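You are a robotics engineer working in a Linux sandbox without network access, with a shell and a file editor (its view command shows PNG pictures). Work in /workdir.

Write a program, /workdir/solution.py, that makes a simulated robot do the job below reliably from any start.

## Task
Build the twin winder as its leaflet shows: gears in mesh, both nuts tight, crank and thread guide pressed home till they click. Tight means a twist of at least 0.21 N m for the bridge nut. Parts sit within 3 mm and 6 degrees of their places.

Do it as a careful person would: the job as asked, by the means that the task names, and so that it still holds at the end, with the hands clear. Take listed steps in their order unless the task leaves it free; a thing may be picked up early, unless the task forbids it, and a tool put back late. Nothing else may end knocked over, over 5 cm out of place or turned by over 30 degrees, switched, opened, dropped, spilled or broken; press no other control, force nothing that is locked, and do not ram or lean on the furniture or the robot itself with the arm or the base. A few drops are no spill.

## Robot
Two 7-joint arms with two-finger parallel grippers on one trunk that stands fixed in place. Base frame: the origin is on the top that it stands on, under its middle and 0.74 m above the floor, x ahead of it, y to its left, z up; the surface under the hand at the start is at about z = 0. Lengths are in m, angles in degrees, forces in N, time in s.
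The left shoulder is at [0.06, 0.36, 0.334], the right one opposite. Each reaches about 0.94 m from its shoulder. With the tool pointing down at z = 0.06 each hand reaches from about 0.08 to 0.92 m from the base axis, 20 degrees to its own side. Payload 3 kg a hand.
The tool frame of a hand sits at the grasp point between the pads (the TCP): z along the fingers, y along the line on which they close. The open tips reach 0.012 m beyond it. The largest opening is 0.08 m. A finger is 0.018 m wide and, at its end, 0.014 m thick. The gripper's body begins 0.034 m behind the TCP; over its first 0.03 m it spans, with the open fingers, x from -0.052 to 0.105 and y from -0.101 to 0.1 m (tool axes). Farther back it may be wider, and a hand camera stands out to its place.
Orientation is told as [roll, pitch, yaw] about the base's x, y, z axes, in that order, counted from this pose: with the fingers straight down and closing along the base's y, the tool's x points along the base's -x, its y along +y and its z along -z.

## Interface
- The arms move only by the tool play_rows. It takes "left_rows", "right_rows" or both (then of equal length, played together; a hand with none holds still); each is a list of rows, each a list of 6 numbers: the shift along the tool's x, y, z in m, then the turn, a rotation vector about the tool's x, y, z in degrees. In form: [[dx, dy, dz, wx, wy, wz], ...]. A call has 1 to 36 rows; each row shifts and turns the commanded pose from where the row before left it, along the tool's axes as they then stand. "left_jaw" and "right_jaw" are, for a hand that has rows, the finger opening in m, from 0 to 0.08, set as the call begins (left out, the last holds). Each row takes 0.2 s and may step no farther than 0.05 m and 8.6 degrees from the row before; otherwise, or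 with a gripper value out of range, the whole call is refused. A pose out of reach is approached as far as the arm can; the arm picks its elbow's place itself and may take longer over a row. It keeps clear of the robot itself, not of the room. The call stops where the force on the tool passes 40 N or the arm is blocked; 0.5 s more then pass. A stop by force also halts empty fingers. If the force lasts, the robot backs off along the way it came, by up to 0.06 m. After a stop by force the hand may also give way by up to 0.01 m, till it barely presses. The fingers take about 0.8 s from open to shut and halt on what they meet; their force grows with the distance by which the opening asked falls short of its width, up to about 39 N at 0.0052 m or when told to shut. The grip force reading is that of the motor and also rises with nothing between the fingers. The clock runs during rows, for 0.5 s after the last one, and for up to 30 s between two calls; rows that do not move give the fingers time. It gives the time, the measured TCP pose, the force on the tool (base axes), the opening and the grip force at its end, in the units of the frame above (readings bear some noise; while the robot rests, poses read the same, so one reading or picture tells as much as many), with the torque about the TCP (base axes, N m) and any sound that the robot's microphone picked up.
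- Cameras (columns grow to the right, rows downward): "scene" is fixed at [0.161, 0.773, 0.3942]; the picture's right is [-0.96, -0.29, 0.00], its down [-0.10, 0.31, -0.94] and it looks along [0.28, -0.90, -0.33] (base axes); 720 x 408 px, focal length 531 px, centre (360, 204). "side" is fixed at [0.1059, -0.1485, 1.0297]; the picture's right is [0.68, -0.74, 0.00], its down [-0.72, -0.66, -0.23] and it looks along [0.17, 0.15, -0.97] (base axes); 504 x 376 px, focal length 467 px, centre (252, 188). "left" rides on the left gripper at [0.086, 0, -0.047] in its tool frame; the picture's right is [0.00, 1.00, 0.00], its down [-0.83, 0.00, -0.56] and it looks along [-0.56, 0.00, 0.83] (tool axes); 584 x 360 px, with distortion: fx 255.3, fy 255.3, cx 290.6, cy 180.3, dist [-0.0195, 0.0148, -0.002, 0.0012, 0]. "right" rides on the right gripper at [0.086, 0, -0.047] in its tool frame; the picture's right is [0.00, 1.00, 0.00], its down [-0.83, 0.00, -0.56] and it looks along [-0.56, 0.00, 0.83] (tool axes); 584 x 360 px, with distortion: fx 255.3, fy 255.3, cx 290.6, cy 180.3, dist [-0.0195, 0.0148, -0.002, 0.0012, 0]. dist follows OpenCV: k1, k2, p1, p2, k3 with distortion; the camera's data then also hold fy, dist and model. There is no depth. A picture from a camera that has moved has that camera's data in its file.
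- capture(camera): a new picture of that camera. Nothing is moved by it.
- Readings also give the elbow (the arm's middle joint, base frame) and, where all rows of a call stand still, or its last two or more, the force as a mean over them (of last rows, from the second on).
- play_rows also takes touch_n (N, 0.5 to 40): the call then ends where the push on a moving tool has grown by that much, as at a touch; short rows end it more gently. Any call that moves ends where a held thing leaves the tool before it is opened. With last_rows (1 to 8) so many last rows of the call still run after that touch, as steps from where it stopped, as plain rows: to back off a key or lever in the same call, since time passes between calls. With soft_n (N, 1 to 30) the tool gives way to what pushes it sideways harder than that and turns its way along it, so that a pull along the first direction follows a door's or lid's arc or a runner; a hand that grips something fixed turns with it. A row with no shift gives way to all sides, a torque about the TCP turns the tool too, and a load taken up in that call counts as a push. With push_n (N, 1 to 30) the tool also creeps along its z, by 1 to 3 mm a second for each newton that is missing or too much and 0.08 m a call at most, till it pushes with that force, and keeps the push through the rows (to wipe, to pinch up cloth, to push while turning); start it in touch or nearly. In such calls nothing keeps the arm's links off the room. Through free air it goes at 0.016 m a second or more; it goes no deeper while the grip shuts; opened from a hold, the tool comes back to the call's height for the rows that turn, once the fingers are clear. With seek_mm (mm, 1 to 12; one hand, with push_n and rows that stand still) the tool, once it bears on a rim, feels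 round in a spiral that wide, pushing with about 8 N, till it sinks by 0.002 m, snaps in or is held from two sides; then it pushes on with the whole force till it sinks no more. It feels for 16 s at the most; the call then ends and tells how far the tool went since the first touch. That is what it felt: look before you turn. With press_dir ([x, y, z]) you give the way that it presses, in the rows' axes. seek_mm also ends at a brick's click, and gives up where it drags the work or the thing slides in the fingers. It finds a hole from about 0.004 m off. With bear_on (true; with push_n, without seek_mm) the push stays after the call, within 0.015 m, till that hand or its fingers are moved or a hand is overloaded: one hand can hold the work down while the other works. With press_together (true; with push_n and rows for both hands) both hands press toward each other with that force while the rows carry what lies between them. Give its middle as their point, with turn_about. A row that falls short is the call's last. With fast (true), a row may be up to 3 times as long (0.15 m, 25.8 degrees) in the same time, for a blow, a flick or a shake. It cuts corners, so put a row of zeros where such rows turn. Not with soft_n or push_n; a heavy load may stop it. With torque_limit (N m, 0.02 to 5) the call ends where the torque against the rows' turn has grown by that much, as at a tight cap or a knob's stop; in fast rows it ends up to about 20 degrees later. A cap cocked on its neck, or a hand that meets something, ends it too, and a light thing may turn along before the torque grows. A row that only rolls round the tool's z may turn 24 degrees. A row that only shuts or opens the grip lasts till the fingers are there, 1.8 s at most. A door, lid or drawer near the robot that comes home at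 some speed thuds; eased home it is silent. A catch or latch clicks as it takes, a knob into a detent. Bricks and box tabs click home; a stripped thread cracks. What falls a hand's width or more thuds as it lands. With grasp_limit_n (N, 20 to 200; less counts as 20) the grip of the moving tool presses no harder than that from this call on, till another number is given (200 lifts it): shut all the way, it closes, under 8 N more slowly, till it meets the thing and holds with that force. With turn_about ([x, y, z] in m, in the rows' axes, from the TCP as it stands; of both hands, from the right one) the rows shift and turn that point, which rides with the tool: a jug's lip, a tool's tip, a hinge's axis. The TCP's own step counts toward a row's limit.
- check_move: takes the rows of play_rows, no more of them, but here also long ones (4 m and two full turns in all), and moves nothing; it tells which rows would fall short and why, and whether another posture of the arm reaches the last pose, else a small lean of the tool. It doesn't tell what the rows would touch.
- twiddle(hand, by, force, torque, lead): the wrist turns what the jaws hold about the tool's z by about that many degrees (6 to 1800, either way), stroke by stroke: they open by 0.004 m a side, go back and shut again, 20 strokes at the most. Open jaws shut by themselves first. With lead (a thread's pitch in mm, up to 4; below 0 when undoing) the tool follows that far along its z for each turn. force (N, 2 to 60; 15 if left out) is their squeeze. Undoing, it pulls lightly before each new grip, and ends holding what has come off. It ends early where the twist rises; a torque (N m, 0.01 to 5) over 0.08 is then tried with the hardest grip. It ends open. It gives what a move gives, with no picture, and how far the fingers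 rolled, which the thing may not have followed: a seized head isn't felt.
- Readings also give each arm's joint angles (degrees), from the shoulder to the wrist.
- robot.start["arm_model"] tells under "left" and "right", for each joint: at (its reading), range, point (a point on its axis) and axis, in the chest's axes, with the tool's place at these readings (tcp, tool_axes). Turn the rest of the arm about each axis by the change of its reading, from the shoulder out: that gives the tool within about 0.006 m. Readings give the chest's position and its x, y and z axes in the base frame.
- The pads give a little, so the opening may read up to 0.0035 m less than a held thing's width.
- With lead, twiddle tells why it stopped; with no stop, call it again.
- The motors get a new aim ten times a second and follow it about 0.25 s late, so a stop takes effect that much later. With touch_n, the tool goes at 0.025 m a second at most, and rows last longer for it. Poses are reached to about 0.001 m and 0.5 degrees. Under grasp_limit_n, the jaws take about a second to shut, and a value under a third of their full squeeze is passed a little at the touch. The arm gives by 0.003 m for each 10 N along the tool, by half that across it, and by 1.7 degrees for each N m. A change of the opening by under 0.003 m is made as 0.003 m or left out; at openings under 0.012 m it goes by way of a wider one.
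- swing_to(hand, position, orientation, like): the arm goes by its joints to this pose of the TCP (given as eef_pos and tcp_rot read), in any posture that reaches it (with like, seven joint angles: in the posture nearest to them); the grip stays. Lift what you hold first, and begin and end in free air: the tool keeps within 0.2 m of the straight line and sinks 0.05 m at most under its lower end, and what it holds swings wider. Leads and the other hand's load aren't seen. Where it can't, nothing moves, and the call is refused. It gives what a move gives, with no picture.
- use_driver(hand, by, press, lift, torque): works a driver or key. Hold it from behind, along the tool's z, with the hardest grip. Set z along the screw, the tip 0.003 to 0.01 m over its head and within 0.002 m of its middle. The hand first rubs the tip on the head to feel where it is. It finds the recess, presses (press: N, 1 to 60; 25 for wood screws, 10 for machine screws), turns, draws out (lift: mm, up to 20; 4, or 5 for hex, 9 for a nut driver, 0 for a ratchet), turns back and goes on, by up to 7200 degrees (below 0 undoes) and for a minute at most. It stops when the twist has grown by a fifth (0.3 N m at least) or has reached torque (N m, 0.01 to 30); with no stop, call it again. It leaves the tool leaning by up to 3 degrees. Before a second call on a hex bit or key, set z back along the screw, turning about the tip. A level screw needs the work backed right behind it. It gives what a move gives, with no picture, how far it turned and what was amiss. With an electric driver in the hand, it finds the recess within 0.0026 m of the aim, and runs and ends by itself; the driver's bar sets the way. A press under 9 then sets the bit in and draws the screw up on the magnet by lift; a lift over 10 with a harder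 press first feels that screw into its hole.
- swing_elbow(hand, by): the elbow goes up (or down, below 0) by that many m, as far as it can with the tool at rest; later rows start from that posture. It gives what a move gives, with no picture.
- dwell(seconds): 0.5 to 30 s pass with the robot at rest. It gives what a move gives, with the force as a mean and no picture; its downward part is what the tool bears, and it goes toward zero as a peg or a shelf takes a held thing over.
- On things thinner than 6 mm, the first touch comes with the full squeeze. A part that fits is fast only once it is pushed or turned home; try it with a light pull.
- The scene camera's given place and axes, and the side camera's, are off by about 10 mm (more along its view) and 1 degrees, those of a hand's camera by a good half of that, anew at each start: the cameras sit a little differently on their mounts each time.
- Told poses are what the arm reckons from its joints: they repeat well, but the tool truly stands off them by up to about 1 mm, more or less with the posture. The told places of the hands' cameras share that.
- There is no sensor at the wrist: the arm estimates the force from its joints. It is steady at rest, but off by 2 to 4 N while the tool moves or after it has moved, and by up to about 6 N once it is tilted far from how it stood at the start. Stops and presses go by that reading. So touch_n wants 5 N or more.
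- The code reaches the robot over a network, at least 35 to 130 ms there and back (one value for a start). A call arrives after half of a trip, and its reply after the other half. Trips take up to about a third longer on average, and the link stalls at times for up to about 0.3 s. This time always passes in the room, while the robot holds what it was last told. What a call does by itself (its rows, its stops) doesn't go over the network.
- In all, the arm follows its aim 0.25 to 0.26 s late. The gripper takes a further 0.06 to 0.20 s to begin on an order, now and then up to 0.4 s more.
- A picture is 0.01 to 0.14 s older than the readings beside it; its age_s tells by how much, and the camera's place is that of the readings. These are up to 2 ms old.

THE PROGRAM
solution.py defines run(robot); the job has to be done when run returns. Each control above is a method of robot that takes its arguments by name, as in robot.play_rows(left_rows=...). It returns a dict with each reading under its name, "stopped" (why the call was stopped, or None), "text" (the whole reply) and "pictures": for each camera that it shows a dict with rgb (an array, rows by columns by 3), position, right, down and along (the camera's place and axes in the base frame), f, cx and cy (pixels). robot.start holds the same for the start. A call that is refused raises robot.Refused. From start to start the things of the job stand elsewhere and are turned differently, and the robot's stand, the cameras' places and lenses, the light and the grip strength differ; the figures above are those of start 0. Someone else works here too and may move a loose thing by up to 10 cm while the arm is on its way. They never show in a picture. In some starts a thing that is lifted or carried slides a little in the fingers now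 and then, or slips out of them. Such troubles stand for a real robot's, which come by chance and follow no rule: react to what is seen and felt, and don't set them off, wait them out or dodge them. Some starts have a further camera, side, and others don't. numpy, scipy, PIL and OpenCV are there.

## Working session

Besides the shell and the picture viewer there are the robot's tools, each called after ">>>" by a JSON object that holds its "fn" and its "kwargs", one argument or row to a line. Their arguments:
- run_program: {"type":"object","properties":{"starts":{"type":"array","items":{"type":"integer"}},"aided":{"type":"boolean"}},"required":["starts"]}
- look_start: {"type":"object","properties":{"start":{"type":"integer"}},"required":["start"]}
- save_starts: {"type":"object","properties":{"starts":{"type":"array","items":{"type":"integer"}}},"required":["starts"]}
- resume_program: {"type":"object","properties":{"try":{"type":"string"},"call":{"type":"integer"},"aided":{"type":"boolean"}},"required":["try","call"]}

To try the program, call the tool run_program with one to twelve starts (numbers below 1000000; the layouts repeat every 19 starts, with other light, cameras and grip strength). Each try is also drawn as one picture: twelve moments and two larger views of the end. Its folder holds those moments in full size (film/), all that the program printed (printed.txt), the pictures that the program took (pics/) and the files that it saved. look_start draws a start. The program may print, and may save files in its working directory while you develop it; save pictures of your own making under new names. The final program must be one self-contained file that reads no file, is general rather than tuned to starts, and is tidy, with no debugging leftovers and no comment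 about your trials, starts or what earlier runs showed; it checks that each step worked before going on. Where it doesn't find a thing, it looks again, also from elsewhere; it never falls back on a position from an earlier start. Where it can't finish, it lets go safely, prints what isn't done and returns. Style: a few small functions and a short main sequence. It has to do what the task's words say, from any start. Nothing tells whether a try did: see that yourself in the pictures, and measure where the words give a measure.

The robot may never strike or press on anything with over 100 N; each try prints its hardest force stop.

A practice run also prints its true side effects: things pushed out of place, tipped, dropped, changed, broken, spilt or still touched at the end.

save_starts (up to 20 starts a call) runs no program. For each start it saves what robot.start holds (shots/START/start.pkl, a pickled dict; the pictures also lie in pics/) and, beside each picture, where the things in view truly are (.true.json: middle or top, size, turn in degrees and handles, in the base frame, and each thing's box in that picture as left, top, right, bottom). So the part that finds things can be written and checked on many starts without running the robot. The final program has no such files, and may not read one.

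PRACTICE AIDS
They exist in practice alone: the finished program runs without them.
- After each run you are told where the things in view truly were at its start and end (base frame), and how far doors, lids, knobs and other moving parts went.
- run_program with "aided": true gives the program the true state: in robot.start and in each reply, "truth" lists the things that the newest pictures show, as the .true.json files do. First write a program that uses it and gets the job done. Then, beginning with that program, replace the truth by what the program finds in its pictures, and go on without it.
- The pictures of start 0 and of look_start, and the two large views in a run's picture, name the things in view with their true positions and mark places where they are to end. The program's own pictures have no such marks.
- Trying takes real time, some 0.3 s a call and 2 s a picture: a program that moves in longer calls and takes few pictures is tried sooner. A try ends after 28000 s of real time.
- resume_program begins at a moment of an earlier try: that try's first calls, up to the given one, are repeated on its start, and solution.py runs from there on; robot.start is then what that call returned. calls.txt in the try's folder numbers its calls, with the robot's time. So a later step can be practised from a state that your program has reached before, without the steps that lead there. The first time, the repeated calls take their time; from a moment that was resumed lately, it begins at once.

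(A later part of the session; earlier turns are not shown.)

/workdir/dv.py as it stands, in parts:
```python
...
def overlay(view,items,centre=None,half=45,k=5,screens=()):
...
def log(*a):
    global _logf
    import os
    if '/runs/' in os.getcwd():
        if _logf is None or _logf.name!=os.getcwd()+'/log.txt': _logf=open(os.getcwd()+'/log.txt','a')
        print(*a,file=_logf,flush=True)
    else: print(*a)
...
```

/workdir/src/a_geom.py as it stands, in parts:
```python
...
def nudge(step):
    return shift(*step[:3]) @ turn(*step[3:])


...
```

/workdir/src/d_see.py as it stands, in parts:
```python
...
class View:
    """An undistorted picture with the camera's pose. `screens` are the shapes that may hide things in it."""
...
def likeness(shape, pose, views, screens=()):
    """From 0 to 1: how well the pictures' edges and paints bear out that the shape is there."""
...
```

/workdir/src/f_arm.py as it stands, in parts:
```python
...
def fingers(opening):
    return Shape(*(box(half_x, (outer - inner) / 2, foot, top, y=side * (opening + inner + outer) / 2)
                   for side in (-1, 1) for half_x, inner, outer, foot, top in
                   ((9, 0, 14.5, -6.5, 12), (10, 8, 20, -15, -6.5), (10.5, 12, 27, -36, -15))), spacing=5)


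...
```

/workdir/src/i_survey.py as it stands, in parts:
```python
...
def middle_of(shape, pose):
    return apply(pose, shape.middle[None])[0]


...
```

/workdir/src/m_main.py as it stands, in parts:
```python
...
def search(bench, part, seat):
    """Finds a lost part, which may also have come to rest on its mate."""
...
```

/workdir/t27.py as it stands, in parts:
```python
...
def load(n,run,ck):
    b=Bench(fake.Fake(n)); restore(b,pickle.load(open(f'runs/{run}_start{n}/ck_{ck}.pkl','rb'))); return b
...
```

```bash
cd /workdir && for s in 27 28 37; do echo "#### $s"; ./lg $s 026 | awk '/^plan guide/{f=1} /CHECKPOINT.*guide/{f=0} f' | grep "^plan\|SETBACK\|height\|pressed\|hand \|on mate\|^found\|locate" | sed 's/height/h/; s/at \[.*//' | tr '\n' ';' | sed 's/plan/\nplan/g' | sed 's/hand \[\([^]]*\)\]/H[\1]/g; s/\(\.[0-9]\)[0-9]*/\1/g' | cut -c1-900; echo; done
```

```text
#### 27

plan guide [ 500. -400. 5.] 67 air 0 5.9 right slant 27 90 ; locate 0.7 [-0.3 -0.0 0.4] [ 0.6 2.6 -0. ]; H[ 1.1 -1.2 0. 0.0 0.2 0.2] 0.6; locate 0.6 [-0.1 -0.1 0.2] [ 0.2 0.1 -0. ]; H[-1.5 0.6 -0. -0.0 0.2 -0.0] 0.4; h 9.0; H[ 0.2 -0.1 -0. -0.0 0.2 0. ] 0.4; h 8.8; H[-0.2 -0.6 -0. 0.0 0.2 0.0] 0.4; h 9.1; H[ 0.2 0.4 0. -0.0 0.3 -0.0] 0.5; h 9.1; H[ 0.0 -0.1 -0. 0.0 0.0 -0.0] 0.4; h 9.2; H[-0.0 -0.2 -0. 0.0 0.3 -0. ] 0.4; h 8.8; H[-0.3 0.0 -0. -0.0 0.3 0.0] 0.5; h 9.1; H[-0.2 -0.0 0. 0.0 0.2 -0.0] 0.5; h 9.0; H[ 0.0 0.0 -0. 0.0 0.2 -0.0] 0.4; h 9.2; H[-0.1 -0.3 0. 0.0 0.1 -0.0] 0.5; h 9.1; H[ 0.4 0.0 -0. 0.0 0.1 -0.0] 0.4; h 8.9; H[-0.2 0.2 -0. -0.0 0.0 0.0] 0.4; h 9.1; H[ 0.1 -0.0 -0. 0.0 0.3 -0.0] 0.5; h 9.3; H[-0.3 0.1 -0. 0.0 0.1 -0.0] 0.4; h 8.9; H[-0.1 -0.3 -0. 0.0 0.1 -0.0] 0.4; h 9.1;SETBACK the guide does not go in;
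plan guide [ 347. -194. 9.] 0 seat 0 0.8 left slant 0 0 ; locate 0.6 [ 0.1 -0.3 -0. ] [-0. -0. 0.]; H[-0.7 -0.3 -0. -0.0 0.0 0.0] 0.5; h 0.2; pressed 1.2 snap;

#### 28

plan guide [ 381. -378. 15.] 85 air 0 4.6 left slant 2 82 ; locate 0.7 [-0.3 0.4 -0.8] [0.0 0.7 0. ]; H[-0.6 -0.1 -0. 0. -0.3 0.1] 0.5; locate 0.5 [0.2 4.4 0.1] [ 0.2 -0.3 0. ]; H[-0.8 0.3 2.0 -0.2 -0.2 -0. ] 0.4; h 3.4; h 3.3; pressed -19.5 ; pressed -18.7 ;SETBACK the guide is not home;on mate 0.0 [ 0.0 -0.0 -0. ] 6;found guide [ 492.5 100.6 14.6 116.4 9.3 -128.8 ] 0.7;
plan guide [493. 101. 15.] 84 air 0 3.9 right slant 13 97 ; locate 0.6 [-0.1 0.1 -0.0] [0.1 0.8 0. ]; H[-1.4 -0.0 -0. -0. -0.1 0.2 ] 0.5; locate 0.6 [-0.4 0.8 -0.4] [-0.5 -3.0 0.0]; H[ 0.0 0.2 -0. -0.0 0.4 0.0] 0.4; h 0.8; pressed 0.2 snap;

#### 37

plan guide [ 410. -400. 14.] 84 air 0 12.2 right slant 28 112 ; locate 0.7 [0.1 0.3 0.6] [ 0.1 1.2 -0. ]; H[-0.1 -0.5 -0. 0.0 -0.8 0.6] 0.3; locate 0.7 [-0.8 -1.9 -0.1 ] [-0.0 0.1 0.0]; #358 t1055.9 w2740 play_ l {touch_n: 9} [343.7 17.7 216.2] F [-1.3, -0.2, -0.7] gap 27.6 STOP 10: touch (hand on the other arm);SETBACK the fingers did not get round the guide;
plan guide [367. 213. 14.] 83 air 0 5.6 right slant 1 82 ; locate 0.7 [0.0 0.1 0.2] [-0.2 0.6 -0. ]; H[-0.0 0.7 0. -0. 0.2 -0.0] 0.7; locate 0.6 [ 0.1 -0.9 -0.9] [-0.1 0.7 -0. ]; H[-1.0 0.6 -0. -0.0 0.4 0. ] 0.4; h 9.5; H[-0.4 0.2 -0. -0.0 0.2 0.0] 0.3; h 9.5; H[ 0.0 -0.3 0. -0.0 0.2 0.0] 0.2; h 9.6; H[-0.3 -0.1 -0. -0.0 0.7 0.0] 0.4; h 9.5; H[ 0.0 0.4 0. -0.0 0.3 0.0] 0.3; h 9.4; H[-0.4 -0.0 -0. -0.0 0.2 0.0] 0.2; h 9.3; H[ 0.0 -0.2 -0. -0.0 0.1 0.0] 0.2; h 9.6; H[-0.2 0.3 -0. -0.0 -0.1 0.0] 0.2; h 9.3; H[-0.1 -0.1 -0. -0.0 0.3 0.0] 0.3; h 9.7; H[ 0.0 0.3 -0. -0.0 0.2 0.0] 0.2; h 9.1; H[-0.0 -0.5 -0. -0.0 0.2 0.0] 0.2; h 9.4; H[-0.2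 0.1 -0. -0.0 0.2 0.0] 0.2; h 9.4; H[ 0.2 -0.2 0. -0.0 0.3 0.0] 0.2; h 9.5; H[ 0.0 0.1 0. -0.0 0.2 0.0] 0.2; h 9.2; H[-0.2 -0.0 -0. -0.0 0.1 0.0] 0.2; h 9.6;SETBACK the guide does not go in;
plan guide [334. 195. 15.] 84 air 0 4.2 right slant 2 82 ; locate 0.7 [-0.1 -0.4 1.1] [ 0.1 2.6 -0. ]; H[ 0.7 -0.7 0. 0. -0.2 0.3] 0.6; locate 0.6 [-0.3 -1.0 -0.6] [-0.4 -0.9 -0.0]; H[-1.3 1.0 -0. -0.0 0.2 0.0] 0.4; h 8.2; H[-1. -0.1 -0. -0.0 0.3 0.0] 0.4; h 8.3; H[ 0.0 0.0 0. -0.0 0.5 0. ] 0.4; h 8.4; H[ 0.1 0.0 0. -0. 0.4 -0.0] 0.3; h 8.1; H[-0.0 0.2 0. 0.0 0.1 -0.0] 0.3; h 8.0; H[ 0.3 -0.2 0. 0.0 0.1 -0.0] 0.3; h 7.8; H[-0.6 0.1 0. 0.0 0.0 -0.0] 0.2; h 8.1; H[-0.6 -0.2 -0. -0.0 0.2 0.0] 0.2; h 7.9; H[-0.3 0.0 -0. -0.0 0.4 0.0] 0.2; h 8.0; H[ 0.1 -0.0 0. -0.0 0.2 0.1 ] 0.2; h 7.8; H[-0.3 0.2 -0. -0.0 0.5 0.1] 0.3; h 7.7; H[-0.3 0.1 -0. -0.1 0.3 0.2] 0.2; h 7.6; H[-0.1 -0.2 -0. -0.0 0.3 0.1] 0.2; h 7.7; H[ 0.1 0.1 0. -0.0 0.1 0.1] 0.3; h 7.6; H[ 0.1 0.1 0. -0.0 0.1 0.1 ] 0.3; h 7.2; h 6.9; pressed -18.0 ; pressed -19.1 ;SETBACK the guide is not home;on mate 0.0 [-0.4 0.1 0. ] 6;found gu
plan guide [425. -6. 15.] 84 mat 0 17.8 right slant 5 5 ; locate 0.8 [-0.1 -0.3 -0.0] [ 0.1 -1.0 0. ];
plan guide [355. 213. 15.] 84 air 0 7.0 right slant 2 82 ; locate 0.7 [-0.2 -0.0 0.1] [-0.0 -0.9 0. ]; H[ 0.5 -0.2 0. 0. -0.1 0.1] 0.6; locate 0.7 [-0.7 -0.2 -1.1] [-0.2 -0.6 0.0]; H[-1.1 0.6 -0. -0.0 0.2 0.2] 0.3; h 1.4; pressed 0.7 snap;
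```

```bash
cd /workdir && cat > t34.py <<'E'
from harness import *
def sl(run,s,kind=None):
    out=[]
    pal={a['side']:a['palette'] for a in pickle.load(open(f'cache/survey{s}.pkl','rb'))['arms']}
    for f in sorted(glob.glob(f'runs/{run}_start{s}/sl_*.pkl'),key=lambda f:int(re.search(r'sl_(\d+)',f)[1])):
        d=pickle.load(open(f,'rb'))
        if kind and kind not in d['kind']: continue
        v=View.__new__(View); v.rgb=cv2.imdecode(d.pop('jpg'),1); v.lens=d['lens']; v.pose=d['pose']; v.size=v.rgb.shape[1::-1]; v.palette=pal[d['side']]
        v.log=np.log(cv2.GaussianBlur(v.rgb.astype(np.float32),(0,0),.6)+40); v.screens=[(fingers(round(d['gap'])),d['tool'])]
        d['view']=v; d['n']=int(re.search(r'sl_(\d+)',f)[1]); d['shape']=SHAPES[d['kind']]; out.append(d)
    return out
def show(d,pose=None,half=55,k=3):
    pose=d['tool']@d['in_hand'] if pose is None else pose
    return overlay(d['view'],[(d['shape'],pose)],middle_of(d['shape'],d['tool']@d['in_hand']),half,k)
if __name__=='__main__':
    A=sl('026',27,'guide'); B=sl('026',37,'guide'); C=sl('026',28,'guide')
    print([d['n'] for d in A],[d['n'] for d in B],[d['n'] for d in C])
    ims=[show(d,half=75,k=3)[:,90:-90] for d in (A[1],A[-1],B[2],B[18],C[1])]
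    cv2.imwrite('v/a.png',np.hstack(ims)[...,::-1])
E
python t34.py
```

```text
[432, 449, 453, 457, 461, 465, 469, 473, 477, 481, 485, 489, 493, 497, 501, 505, 535] [350, 388, 405, 409, 413, 417, 421, 425, 429, 433, 437, 441, 445, 449, 453, 457, 461, 492, 509, 513, 517, 521, 525, 529, 533, 537, 541, 545, 549, 553, 557, 561, 565, 624, 640] [393, 411, 443, 459]
```

View /workdir/v/a.png

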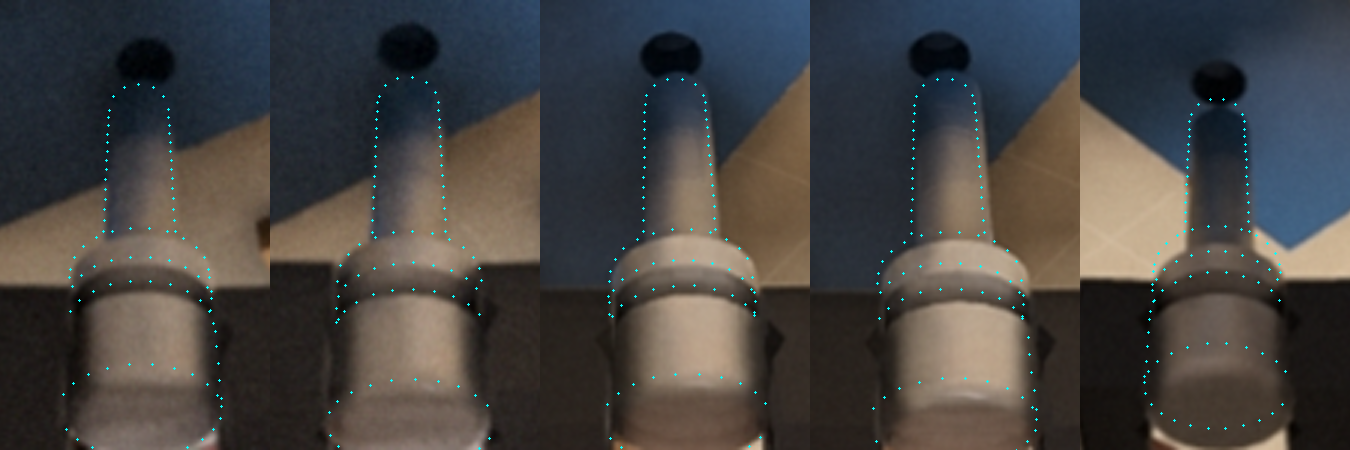

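```bash
cd /workdir && cat > t35.py <<'E'
from t34 import *
A=sl('026',27,'guide'); B=sl('026',37,'guide'); C=sl('026',28,'guide')
S=[(A[1],'bad'),(A[8],'bad'),(A[-1],'ok'),(B[2],'bad'),(B[10],'bad'),(B[18],'bad'),(B[28],'bad'),(B[-1],'ok'),(C[1],'bad'),(C[-1],'ok')]+[(sl('026',s,'guide')[-1],'ok') for s in (19,26,29,31,32)]
ims=[]
for d,t in S:
    slid=lambda x,_=None:d['tool']@nudge(x)@d['in_hand']; R=[]
    for x,z,a in itertools.product((-3,0,3),(0,),(-10,-5,0,5,10,15)):
        s=np.array([x,0,z,0,a,0.]); f=s+fit(d['shape'],[d['view']],lambda x,_:slid(s+x),[5,3,1,1,10,3],[6,4,3,2,2,1.5]); R.append((likeness(d['shape'],slid(f),[d['view']]),f))
    R.sort(key=first,reverse=True); print(d['n'],t,*[f"{l:.2f}{f[[0,2,4]].round(1)}" for l,f in R[:5]]); ims.append(show(d,slid(R[0][1]),85,3)[20:,125:-125])
cv2.imwrite('v/a.png',(255*(np.hstack([ims[i] for i in (0,2,3,6,10)])[...,::-1]/255)**.7).astype('uint8'))
E
python t35.py | tr -s ' '
```

```text
449 bad 0.51[-1.6 0. 9. ] 0.51[-1.6 -0. 6.1] 0.51[-1.8 0.1 6. ] 0.50[-1.4 -0.2 3.4] 0.50[-1.5 -0.2 3.5]
477 bad 0.63[-1.1 0. 7.3] 0.63[-1.3 0.2 7.4] 0.63[-1.3 0.2 7.4] 0.59[-0.8 -0. 4.3] 0.53[-0.4 0.1 0.3]
535 ok 0.58[-0.6 0. 5.3] 0.52[-1.1 0.3 3.4] 0.52[-0.6 -0.1 -1.2] 0.51[-0.9 0.2 3.3] 0.50[-1. 0.3 4.3]
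405 bad 0.50[-1.6 0.2 3.6] 0.50[-1.5 0.1 3.5] 0.50[-1.6 0.2 3.5] 0.50[-1.5 0.1 3.5] 0.49[-1.3 -0.1 3.3]
437 bad 0.34[-1.3 -0.2 13.6] 0.34[-0.9 -0.2 9.9] 0.34[-0.9 -0.2 10. ] 0.34[-1.1 -0.1 10.1] 0.34[-1.5 -0.2 13.7]
509 bad 0.48[-1.2 -0.6 4.5] 0.48[-1.3 -0.5 4.6] 0.47[-2. 0. 7.3] 0.46[-1.9 -0.1 7.7] 0.46[-1.7 -0.2 7.8]
549 bad 0.36[-1.1 -0.3 5.8] 0.36[-1. -0.4 5.7] 0.36[-1.1 -0.2 5.5] 0.35[-1. -0.3 5.5] 0.32[-0.8 -0. 2.3]
640 ok 0.57[ 4. 0.2 -7.3] 0.57[ 3.9 0.2 -7.2] 0.37[-1. -0.1 -5. ] 0.36[-1. -0.2 0.4] 0.36[-1. -0.2 0.5]
411 bad 0.50[ 2.1 -0. -4.6] 0.49[ 2.2 -0.1 -4.9] 0.48[0.4 0.1 5. ] 0.45[0.2 0. 8.8] 0.45[ 0.7 -0.1 2.5]
459 ok 0.49[-0.3 0.1 5.7] 0.48[-0.3 -0. 1.8] 0.48[-0.5 0.2 2.1] 0.46[-0.3 0.2 7.2] 0.46[-0.2 0.1 8.2]
459 ok 0.33[-0.1 0.1 -2. ] 0.31[ 0.5 0.1 -5.8] 0.30[ 1.2 0. -8.3] 0.30[ 1.1 0.2 -9.2] 0.29[-0.3 -0.2 3.9]
516 ok 0.69[-1.9 0.5 2.3] 0.69[-1.8 0.3 3.9] 0.68[-2. 0.3 4.7] 0.68[-1.7 0.3 1.9] 0.68[-2.1 0.3 5.3]
397 ok 0.41[ 2.1 0. -6. ] 0.36[-3.6 0.2 8.4] 0.35[-2.5 -0.1 -8.6] 0.34[ 1.8 0.1 10.9] 0.33[ 1.2 0. -0.1]
357 ok 0.42[ 2.6 0.1 -3.2] 0.42[ 2.5 0.2 -3. ] 0.36[-1.9 0.1 2. ] 0.36[-1.9 0.1 1.7] 0.36[-1.7 -0.1 1.7]
434 ok 0.48[ 4. -0.1 -10.6] 0.46[-4.6 -0.2 -7.7] 0.38[ 0.5 -0.2 -6.9] 0.36[-0.8 0.2 -0.1] 0.36[-0.7 0.2 -0.2]
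```

View /workdir/v/a.png

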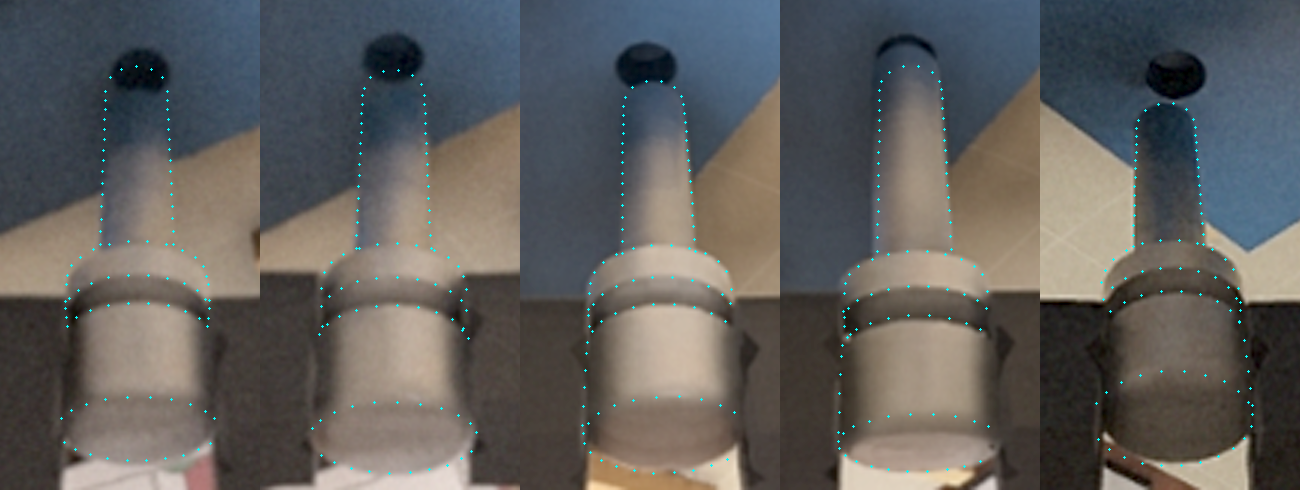

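```bash
cd /workdir && for s in 27 33 34; do ./lg $s 026 | grep -v swing | grep -B6 "SETBACK.*\(no room\|not close\)" | grep "^plan\|locate\|jaw: 0.0}\|SETB" | cut -c1-130; done; ./lg 33 026 | grep twid | sed 's/{by[^}]*}//; s/F \[.*\] gap/g/; s/fingers rolled//' | cut -c1-90 | head -30; grep -h seated runs/026_*/log.txt | awk '{print $3}' | sort | uniq -c | tr '\n' ' '; grep -h seated runs/026_*/log.txt | sort | head -4 | tr '\n' ' '; grep -h pressed runs/026_*/log.txt | awk '{printf "%.0f\n", $2*2}' | sort -n | uniq -c | tr -s '\n ' ' '
```

```text
plan idler gear [176. 4. -0.] 0 seat 0 1.8 left slant 0 0 at [-0. 0. 39.] 29 [ 71 -12 0 160 0 32 27]
 locate 0.65 [ 0.02 0.19 -13.78] [ -0.7 -179.97 0. ]
SETBACK there is no room for the fingers at the idler gear
plan idler gear [176. 4. 36.] 179 air 0 3.5 left slant 7 172 at [-0. -0. 0.] 22 [ 71 -9 0 154 3 42 -163]
 locate 0.68 [ 0.1 0.6 13.84] [ -0.25 -180. 0. ]
SETBACK there is no room for the fingers at the idler gear
plan nut [ 360. -185. 9.] 0 seat 0 1.1 left slant 0 0 at [ 0. 0. 16.] 43 [ 61 23 0 110 0 45 -28]
 locate 0.41 [ 0.8 0.22 -0.01] [0. 0. 0.]
 #296 t584.1 w1195 play_ l {left_jaw: 0.0} [ 360.2 -184.5 24.9] F [-1.4, -0.3, 0.4] gap 0.0 
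SETBACK the fingers did not close on the nut
plan bush [492. 141. 9.] 0 seat 0 1.2 right slant 0 0 at [-0. -0. 24.] 30 [ 49 29 0 101 0 49 69]
 locate 0.46 [ 0.02 -0.46 0.01] [-0. -0. 0.]
 #98 t186.4 w503 play_ r {right_jaw: 0.0} [490.6 140.6 30.9] F [1.3, -0.7, 2.0] gap 0.0 
SETBACK the fingers did not close on the bush
 #328 t681.3 w1439 twidd l  [318.2 80.5 83.1] g 44.7 : 480.0 | strokes: 5 -40.5
 #330 t714.0 w1580 twidd l  [317.5 80.7 84.4] g 44.7 : 480.0 | strokes: 4 -146.8
 #332 t754.1 w1726 twidd l  [317.7 81. 83.8] g 44.7 : 480.0 | strokes: 4 -92.9
 #334 t785.6 w1861 twidd l  [317.1 81.2 83.7] g 44.7 : 480.0 | strokes: 4 -194.9
 #336 t838.9 w2074 twidd l  [317.1 80.9 85.4] g 44.9 : 480.0 | strokes: 6 -146.5
 #338 t909.4 w2383 twidd l  [317.6 81. 85.6] g 44.9 : 480.0 | strokes: 8 -92.2
 #340 t954.1 w2569 twidd l  [317.1 81.1 86.2] g 44.9 : 480.0 | strokes: 5 -193.5
 #342 t1018.3 w2813 twidd l  [316.9 81.6 87.2] g 44.3 : 480.0 | strokes: 8 -162.6
 #344 t1073.7 w3028 twidd l  [315.9 80. 87.1] g 44.1 : 480.0 | strokes: 7 -117.9
 #346 t1128.4 w3225 twidd l  [317.3 81.3 87.5] g 44.7 : 480.0 | strokes: 7 -72.6
 #348 t1190.8 w3477 twidd l  [317.4 81.1 86.1] g 44.5 : 390.0 | strokes: 7 -102.8
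 #350 t1254.4 w3721 twidd l  [317.1 81.7 87.6] g 44.1 : 441.0 | strokes: 7 | stopped: the 
 #395 t1369.2 w3957 twidd l  [ 318.1 -118.6 84.8] g 46.2 | : 480.0 | strokes: 4 -85.8
 #397 t1402.0 w4071 twidd l  [ 317.4 -118.8 84.7] g 45.4 | : 480.0 | strokes: 4 -189.7
 #399 t1443.1 w4198 twidd l  [ 317.6 -119. 84. ] g 45.4 | : 480.0 | strokes: 4 -134.6
 #401 t1483.3 w4333 twidd l  [ 317.4 -118.9 83.9] g 45.4 | : 480.0 | strokes: 4 -80.9
 #403 t1518.4 w4459 twidd l  [ 317.4 -117.4 86.5] g 45.6 | : 480.0 | strokes: 4 -187.5
 #405 t1573.2 w4659 twidd l  [ 318. -119.6 86.9] g 44.3 | : 480.0 | strokes: 6 -132.1
 #407 t1619.2 w4814 twidd l  [ 317.7 -118.7 88.2] g 44.3 | : 480.0 | strokes: 4 -77.2
 #409 t1639.8 w4899 twidd l  [ 317.4 -118.8 85.7] g 44.5 | : 121.0 | strokes: 3 | stopped:
     36 0.0       7 0.5       3 1.0       2 2.0       2 2.5   seated 0.36 0.0   seated 0.41 0.0   seated 0.47 0.0   seated 0.48 0.0  1 -39 1 -38 1 -37 1 -36 2 -2 12 -1 8 -0 21 0 61 1 31 2 7 3 1 4 
```

```bash
cd /workdir && ls && wc -l src/*.py && cat src/a_geom.py src/b_shape.py src/c_kit.py
```

```text
__pycache__
cache
cal004.pkl
colours.pkl
data.py
dev0.py
dv.py
ed.py
fake.py
harness.py
hs
ins
k_seat_old.py
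lg
lgs
meas.py
pics
pl
runs
s_dev.py
s_test1.py
s_test2.py
s_test3.py
shots
sm
smoke.py
solution.py
src
src_old1
src_old2
src_old3
start0
t1.py
t10.py
t11.py
t12.py
t13.py
t14.py
t15.py
t16.py
t17.py
t18.py
t19.py
t2.py
t20.py
t21.py
t22.py
t23.py
t24.py
t25.py
t26.py
t27.py
t28.py
t29.py
t2b.py
t3.py
t30.py
t31.py
t32.py
t33.py
t34.py
t35.py
t4.py
t5.py
t6.py
t7.py
t8.py
t9.py
v
   61 src/a_geom.py
  134 src/b_shape.py
   97 src/c_kit.py
  206 src/d_see.py
  141 src/f_arm.py
   94 src/g_robot.py
  117 src/h_bench.py
  166 src/i_survey.py
  250 src/j_plan.py
  139 src/k_hold.py
  123 src/l_seat.py
   87 src/m_main.py
 1615 total
"""Builds the twin winder. Lengths are in mm, angles in degrees, poses are 4 x 4 matrices."""
import contextlib
import copy
import functools
import itertools
import operator
from dataclasses import dataclass

import cv2
import numpy as np
from scipy import ndimage
from scipy.spatial.transform import Rotation

# ---------------------------------------------------------------- poses


def shift(x=0.0, y=0.0, z=0.0):
    pose = np.eye(4)
    pose[:3, 3] = x, y, z
    return pose


def turn(x=0.0, y=0.0, z=0.0):
    """The pose of a rotation vector."""
    pose = np.eye(4)
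    pose[:3, :3] = cv2.Rodrigues(np.radians([x, y, z]))[0]
    return pose


def rotvec(pose):
    axis = (pose - pose.mT)[..., [2, 0, 1], [1, 2, 0]]
    angle = np.arctan2(norm(axis, axis=-1), np.linalg.trace(pose[..., :3, :3]) - 1)
    return unit(axis) * np.degrees(angle)[..., None]


def nudge(step):
    return shift(*step[:3]) @ turn(*step[3:])


def apply(pose, points):
    return points @ pose[..., :3, :3].mT + pose[..., None, :3, 3]


def unit(vectors):
    return vectors / (norm(vectors, axis=-1, keepdims=True) + 1e-9)


def tilt_of(pose):
    return np.degrees(np.arccos(np.clip(pose[..., 2, 2], -1, 1)))


def yaw_of(pose):
    return np.degrees(np.arctan2(pose[1, 0], pose[0, 0]))


def wrapped(angle, period=360.0):
    return (angle + period / 2) % period - period / 2


inv, norm, first = np.linalg.inv, np.linalg.norm, operator.itemgetter(0)
FLIP = turn(y=180)

# ---------------------------------------------------------------- shapes

# Each paint's log lightness, redness and yellowness against the mat, and how much these vary.
PAINTS = {"black": (-1.0, 0, -0.09, 0.27, 0.06, 0.08), "brass": (-0.5, 0.17, 0.6, 0.4, 0.08, 0.2),
          "grey": (-0.15, -0.01, -0.11, 0.33, 0.045, 0.05), "green": (-0.8, -0.42, 0.01, 0.35, 0.14, 0.09),
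          "orange": (-0.5, 0.47, 0.5, 0.4, 0.11, 0.19), "red": (-0.85, 0.68, 0.23, 0.35, 0.19, 0.08),
          "wood": (-0.2, 0.12, 0.24, 0.25, 0.06, 0.06), "mat": (-0.03, 0.005, 0.01, 0.2, 0.035, 0.045),
          "shade": (-0.6, 0.05, 0.05, 0.35, 0.05, 0.06), "table": (-0.68, 0.2, 0.11, 0.25, 0.07, 0.08),
          "grain": (-0.65, 0.3, 0.26, 0.2, 0.06, 0.07), "blue": (-0.4, -0.3, -0.45, 0.3, 0.1, 0.12),
          "cloth": (-0.4, -0.1, 0.12, 0.35, 0.05, 0.08)}
PART_PAINTS = 7


@dataclass
class Solid:
    """An upright box, or the cylinder inside it, with the outlines that its top and foot show."""
    low: tuple
    high: tuple
    radius: float
    paint: str
    outlines: list
    holes: tuple = ()
    smooth: bool = False


def ring(x, y, radius, count=24):
    angles = np.arange(count) * 2 * np.pi / count
    return np.c_[x + radius * np.cos(angles), y + radius * np.sin(angles)]


def rod(radius, foot, top, paint="grey", x=0, y=0, bore=0):
    return Solid((x - radius, y - radius, foot), (x + radius, y + radius, top), radius, paint,
                 [ring(x, y, radius, 12 if radius < 5 else 24)], ((x, y, bore),) if bore else (), True)


def box(half_x, half_y, foot, top, paint="grey", x=0, y=0, holes=()):
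    corners = np.array([[-1, -1], [1, -1], [1, 1], [-1, 1]]) * [half_x, half_y] + [x, y]
    return Solid((*corners[0], foot), (*corners[2], top), 1e4, paint, [corners], holes)


def wheel(teeth, foot, top, paint):
    """A spur wheel of module 2 with a tooth on its x axis."""
    tooth = np.array([teeth - 2.6 - 1.9j, teeth + 1.4 - 0.5j, teeth + 1.4 + 0.5j, teeth - 2.6 + 1.9j])
    outline = np.outer(np.exp(2j * np.pi * np.arange(teeth) / teeth), tooth).ravel()
    return Solid((-teeth, -teeth, foot), (teeth, teeth, top), teeth - 0.5, paint,
                 [np.c_[outline.real, outline.imag]])


def edge_samples(outline, spacing):
    """Points along a closed outline, with their outward normals."""
    samples = []
    for start, end in zip(outline, np.roll(outline, -1, axis=0)):
        count = max(1, round(norm(end - start) / spacing))
        along = unit(end - start)
        samples += [(*(start + (end - start) * (i + 0.5) / count), along[1], -along[0]) for i in range(count)]
    return samples


class Shape:
    """A union of solids, the most striking one first.

    It looks the same after a turn by `period` about its axis (0: after any), and upside down if `reversible`.
    In the poses `near_misses` it looks nearly the same.
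    """

    def __init__(self, *solids, spacing=3.0, period=0, reversible=False, near_misses=(), toothless=None):
        self.period, self.reversible, self.near_misses = period, reversible, near_misses
        self.toothless = toothless or self
        self.low = np.array([s.low for s in solids], float)
        self.high = np.array([s.high for s in solids], float)
        self.radius = np.array([s.radius for s in solids], float)
        self.paints = np.array([list(PAINTS).index(s.paint) for s in solids])
        self.centre = (self.low + self.high) / 2
        self.middle = (self.low.min(0) + self.high.max(0)) / 2
        self.half = self.high.max(0) - self.middle
        self.size = norm(self.half)
        rims, flanks, skin = [], [], []
        for index, solid in enumerate(solids):
            foot, top = solid.low[2], solid.high[2]
            levels = np.linspace(foot, top, 2 * max(1, round((top - foot) / spacing * 1.5)) + 1)[1::2]
            around = edge_samples(solid.outlines[0], spacing)
            bores = [s for hole in solid.holes for s in edge_samples(ring(*hole, 16)[::-1], 9)]
            for z, up in ((foot, -1), (top, 1)):
                rims += [(x, y, z, nx, ny, 0, 0, 0, up) for x, y, nx, ny in around + bores]
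                skin += [(x - 2 * nx, y - 2 * ny, z, 0, 0, up, index) for x, y, nx, ny in around[1::2]]
            skin += [(x, y, z, nx, ny, 0, index) for x, y, nx, ny in around[1::2] for z in levels[::2]]
            if solid.smooth:
                flanks += [(*self.centre[index, :2], z, side * solid.radius) for z in levels for side in (-1, 1)]
        self.rims, self.flanks, self.skin = np.array(rims), np.reshape(flanks, (-1, 4)), np.array(skin)
        self.rims = self.rims[self.distance(self.rims[:, :3]) > -1.9]
        self.points = np.float32(np.insert(np.r_[self.rims[:, :3], self.skin[:, :3], self.centre].T, 3, 1, 0))

    def distance(self, points):
        return self.distances(points).min(-1)

    def distances(self, points):
        x, y, z = (abs(points[..., i, None] - self.centre[:, i]) for i in range(3))
        half_x, half_y, half_z = (self.high - self.centre).T
        side, cap = np.maximum(np.maximum(x - half_x, y - half_y), np.sqrt(x * x + y * y) - self.radius), z - half_z
        return np.where((side > 0) & (cap > 0), np.sqrt(side * side + cap * cap), np.maximum(side, cap))

    def hides(self, points, eye, skin=0.25):
        """Which points the eye cannot see for this shape."""
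        rays = (eye - points + 1e-7)[:, None]
        ends = (self.low + skin - points[:, None]) / rays, (self.high - skin - points[:, None]) / rays
        offset, flat = points[:, None, :2] - self.centre[:, :2], rays[..., :2]
        square = (flat ** 2).sum(-1)
        nearest = -(offset * flat).sum(-1) / square
        half = np.sqrt(np.maximum(nearest ** 2 - ((offset ** 2).sum(-1) - (self.radius - skin) ** 2) / square, 0))
        enter = np.maximum(np.minimum(*ends).max(-1), np.maximum(nearest - half, 0))
        leave = np.minimum(np.maximum(*ends).min(-1), np.minimum(nearest + half, 1))
        return (leave > enter).any(1)

    def contour(self, eye):
        """The edge points that the eye sees, and their tangents."""
        points, side, cap = np.split(self.rims, 3, axis=1)
        faces = np.any([((eye - points) * normal).sum(1) > 0 for normal in (side, cap)], 0)
        points, tangents = points[faces], np.cross(cap, side)[faces]
        towards = (eye - self.flanks[:, :3]) * [1, 1, 0]
        radius = self.flanks[:, 3:]
        lean = np.clip(radius / (norm(towards, axis=1, keepdims=True) + 1e-6), -1, 1)
        out = unit(towards) * lean + np.cross([0, 0, 1], unit(towards)) * np.sqrt(1 - lean ** 2)
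        points = np.r_[points, self.flanks[:, :3] + out * radius]
        tangents = np.r_[tangents, np.tile([0, 0, 1], (len(out), 1))]
        seen = ~self.hides(points, eye)
        return points[seen], tangents[seen]

    def surface(self, eye, up):
        """The surface points that face both the eye and the light from above, and their paints."""
        normals = self.skin[:, 3:6]
        skin = self.skin[((unit(eye - self.skin[:, :3]) * normals).sum(1) > 0.3) & (normals @ up > 0.3)]
        skin = skin[~self.hides(skin[:, :3], eye)]
        return skin[:, :3], self.paints[skin[:, 6].astype(int)]

# ---------------------------------------------------------------- the kit, in the frame of its base plate

COLOURS = ("red", "green")
MAT_TOP, PLATE_TOP, PARTS_TOP = 9.0, 25.0, 100.0
GEAR_ROW, REEL_ROW, RACK_XS, RACK_Y = -22, 38, (-105, -25, 40, 100), 245
GEAR_YS, POST_YS, REEL_YS, GUIDE_Y = (-50, -20, 10, 52), (100, -100), (10, -50), 75

PLATE = Shape(box(60, 120, PLATE_TOP - 0.6, PLATE_TOP,
                  holes=[*((GEAR_ROW, y, 8.5) for y in GEAR_YS), (REEL_ROW, GUIDE_Y, 5.3)]),
              *(rod(4, PLATE_TOP, PLATE_TOP + 51, x=GEAR_ROW, y=y) for y in POST_YS),
              *(rod(2.9, PLATE_TOP, PLATE_TOP + 41, x=REEL_ROW, y=y) for y in REEL_YS), spacing=4)
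MAT = Shape(box(155, 360, 0, MAT_TOP, x=4), spacing=40)
HOLDERS = Shape(box(120, 16, MAT_TOP, 25, x=-2, y=RACK_Y), box(16, 16, MAT_TOP, 25, x=50, y=-255),
                box(60, 120, MAT_TOP, PLATE_TOP - 1),
                *(box(26, 4.5, MAT_TOP, 19, x=125, y=y) for y in (-70, 70)),
                *(box(66, 11, MAT_TOP, 17, y=y) for y in (-101, 101)), box(11, 126, MAT_TOP, 17), spacing=8)
TABLE = Shape(box(1000, 1000, -100, 0), spacing=2000)
# The arms keep out of what lies past the table's ends and over its far right corner.
BEYOND, CORNER = Shape(box(1000, 200, 0, 1000), spacing=2000), Shape(box(200, 300, 0, 260, x=580, y=-630), spacing=60)
LEAFLET, LEAFLET_POSE = Shape(box(60, 207, 0, 305, x=60), spacing=20), shift(172) @ turn(y=30)
CLOTH = Shape(box(140, 130, 0, 80, x=20, y=550), spacing=100)


def gear(teeth, paint, shoulder, top):
    axle = [rod(7.5, 22, 36, paint), rod(4, 0.3, shoulder), *[rod(2.8, shoulder, top - 0.5)] * (top > shoulder + 1)]
    near_misses = [*(turn(z=angle / teeth) for angle in (-90, 90, 180)), shift(z=36) @ FLIP]
    return Shape(wheel(teeth, 14, 22, paint), *axle, period=360 / teeth, near_misses=near_misses,
                 toothless=Shape(rod(teeth, 14, 22, paint), *axle))


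def reel(paint):
    return Shape(rod(14.9, 4, 44, paint), rod(15.5, 0, 4, "wood", bore=3.6), rod(15.5, 44, 48, "wood", bore=3.6),
                 reversible=True)


SHAPES = {
    "bush": Shape(rod(7.8, 0.2, 17.8, "brass", bore=4.4), reversible=True),
    "big gear": gear(30, "grey", 70, 80),
    "spindle gear": gear(12, "black", 49, 65),
    "idler gear": gear(18, "orange", 49.5, 50),
    "spacer": Shape(rod(9, 0, 32, bore=4.4), reversible=True),
    "bar": Shape(box(16, 114, 0, 8, holes=[*((0, y, 5) for y in GEAR_YS), *((0, y, 4.5) for y in POST_YS)]),
                 period=360, near_misses=[turn(z=180)]),
    "nut": Shape(rod(14.7, 5, 14, "brass", bore=4), rod(8, 0, 5, "brass", bore=4), near_misses=[shift(z=19) @ FLIP]),
    "guide": Shape(rod(9, 42.5, 53), rod(9, 34.5, 39), rod(4.9, 0, 42.5)),
    "red reel": reel("red"),
    "green reel": reel("green"),
    "red bobbin": Shape(rod(12.5, 0, 13, "red", bore=3.3), reversible=True),
    "green bobbin": Shape(rod(12.5, 0, 13, "green", bore=3.3), reversible=True),
    "crank": Shape(rod(7.3, 8, 27, "red", x=30), rod(5.5, 4, 8, "red", x=30), rod(10, 0, 11, bore=3),
                   box(14.5, 6.8, 0, 4, x=21), period=360),
}
# The leaflet's order, with the place of each part's foot.
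STEPS = [*(("bush", shift(GEAR_ROW, y, 15)) for y in GEAR_YS),
         *((f"{kind} gear", shift(GEAR_ROW, y, 19)) for kind, y in zip(("spindle", "idler", "spindle", "big"), GEAR_YS)),
         *(("spacer", shift(GEAR_ROW, y, PLATE_TOP)) for y in POST_YS),
         ("bar", shift(GEAR_ROW, 0, 57)),
         *(("nut", shift(GEAR_ROW, y, 65)) for y in POST_YS),
         ("guide", shift(REEL_ROW, GUIDE_Y, 16)),
         *((f"{colour} reel", shift(REEL_ROW, y, PLATE_TOP)) for colour, y in zip(COLOURS, REEL_YS)),
         *((f"{colour} bobbin", shift(GEAR_ROW, y, 68)) for colour, y in zip(COLOURS, REEL_YS)),
         ("crank", shift(GEAR_ROW, GEAR_YS[-1], 90) @ turn(z=-90))]


@dataclass
class Fit:
    """How a part goes home: the height over its seat at which it meets its mate, and the push (N) and twist that
    work it down. For a part that may sit tight also the force (N) to press it with, the height of the face to
    press on and the gap that the fingertips leave for a pin there."""
    entry: float
    push: float
    twist: float
    press: float = 0.0
    face: float = 0.0
    gap: float = 13.0
    clicks: bool = False


FITS = {"bush": Fit(10, 20, 10, 28, 18, gap=0), "big gear": Fit(14, 8, 2), "spindle gear": Fit(14, 8, 4),
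        "idler gear": Fit(14, 8, 3), "spacer": Fit(51, 16, 6, 20, 32), "bar": Fit(42, 14, 0.4),
        "nut": Fit(11, 0, 0, 8, 14), "guide": Fit(9, 8, 5, 31, 53, gap=0, clicks=True),
        "crank": Fit(9, 8, 3, 31, 11, gap=0, clicks=True),
        **{f"{colour} reel": Fit(41, 14, 6, 14, 48) for colour in COLOURS},
        **{f"{colour} bobbin": Fit(16, 14, 6, 20, 13) for colour in COLOURS}}


class Part:
    """A piece of the kit. Its pose is None while it is carried or lost."""

    def __init__(self, kind, place=None):
        self.kind, self.place, self.shape, self.fit = kind, place, SHAPES[kind], FITS[kind]
        self.pose = self.last_seen = None
        self.fitted, self.tried = False, []

    def lose(self, near):
        self.pose, self.last_seen = None, near
```

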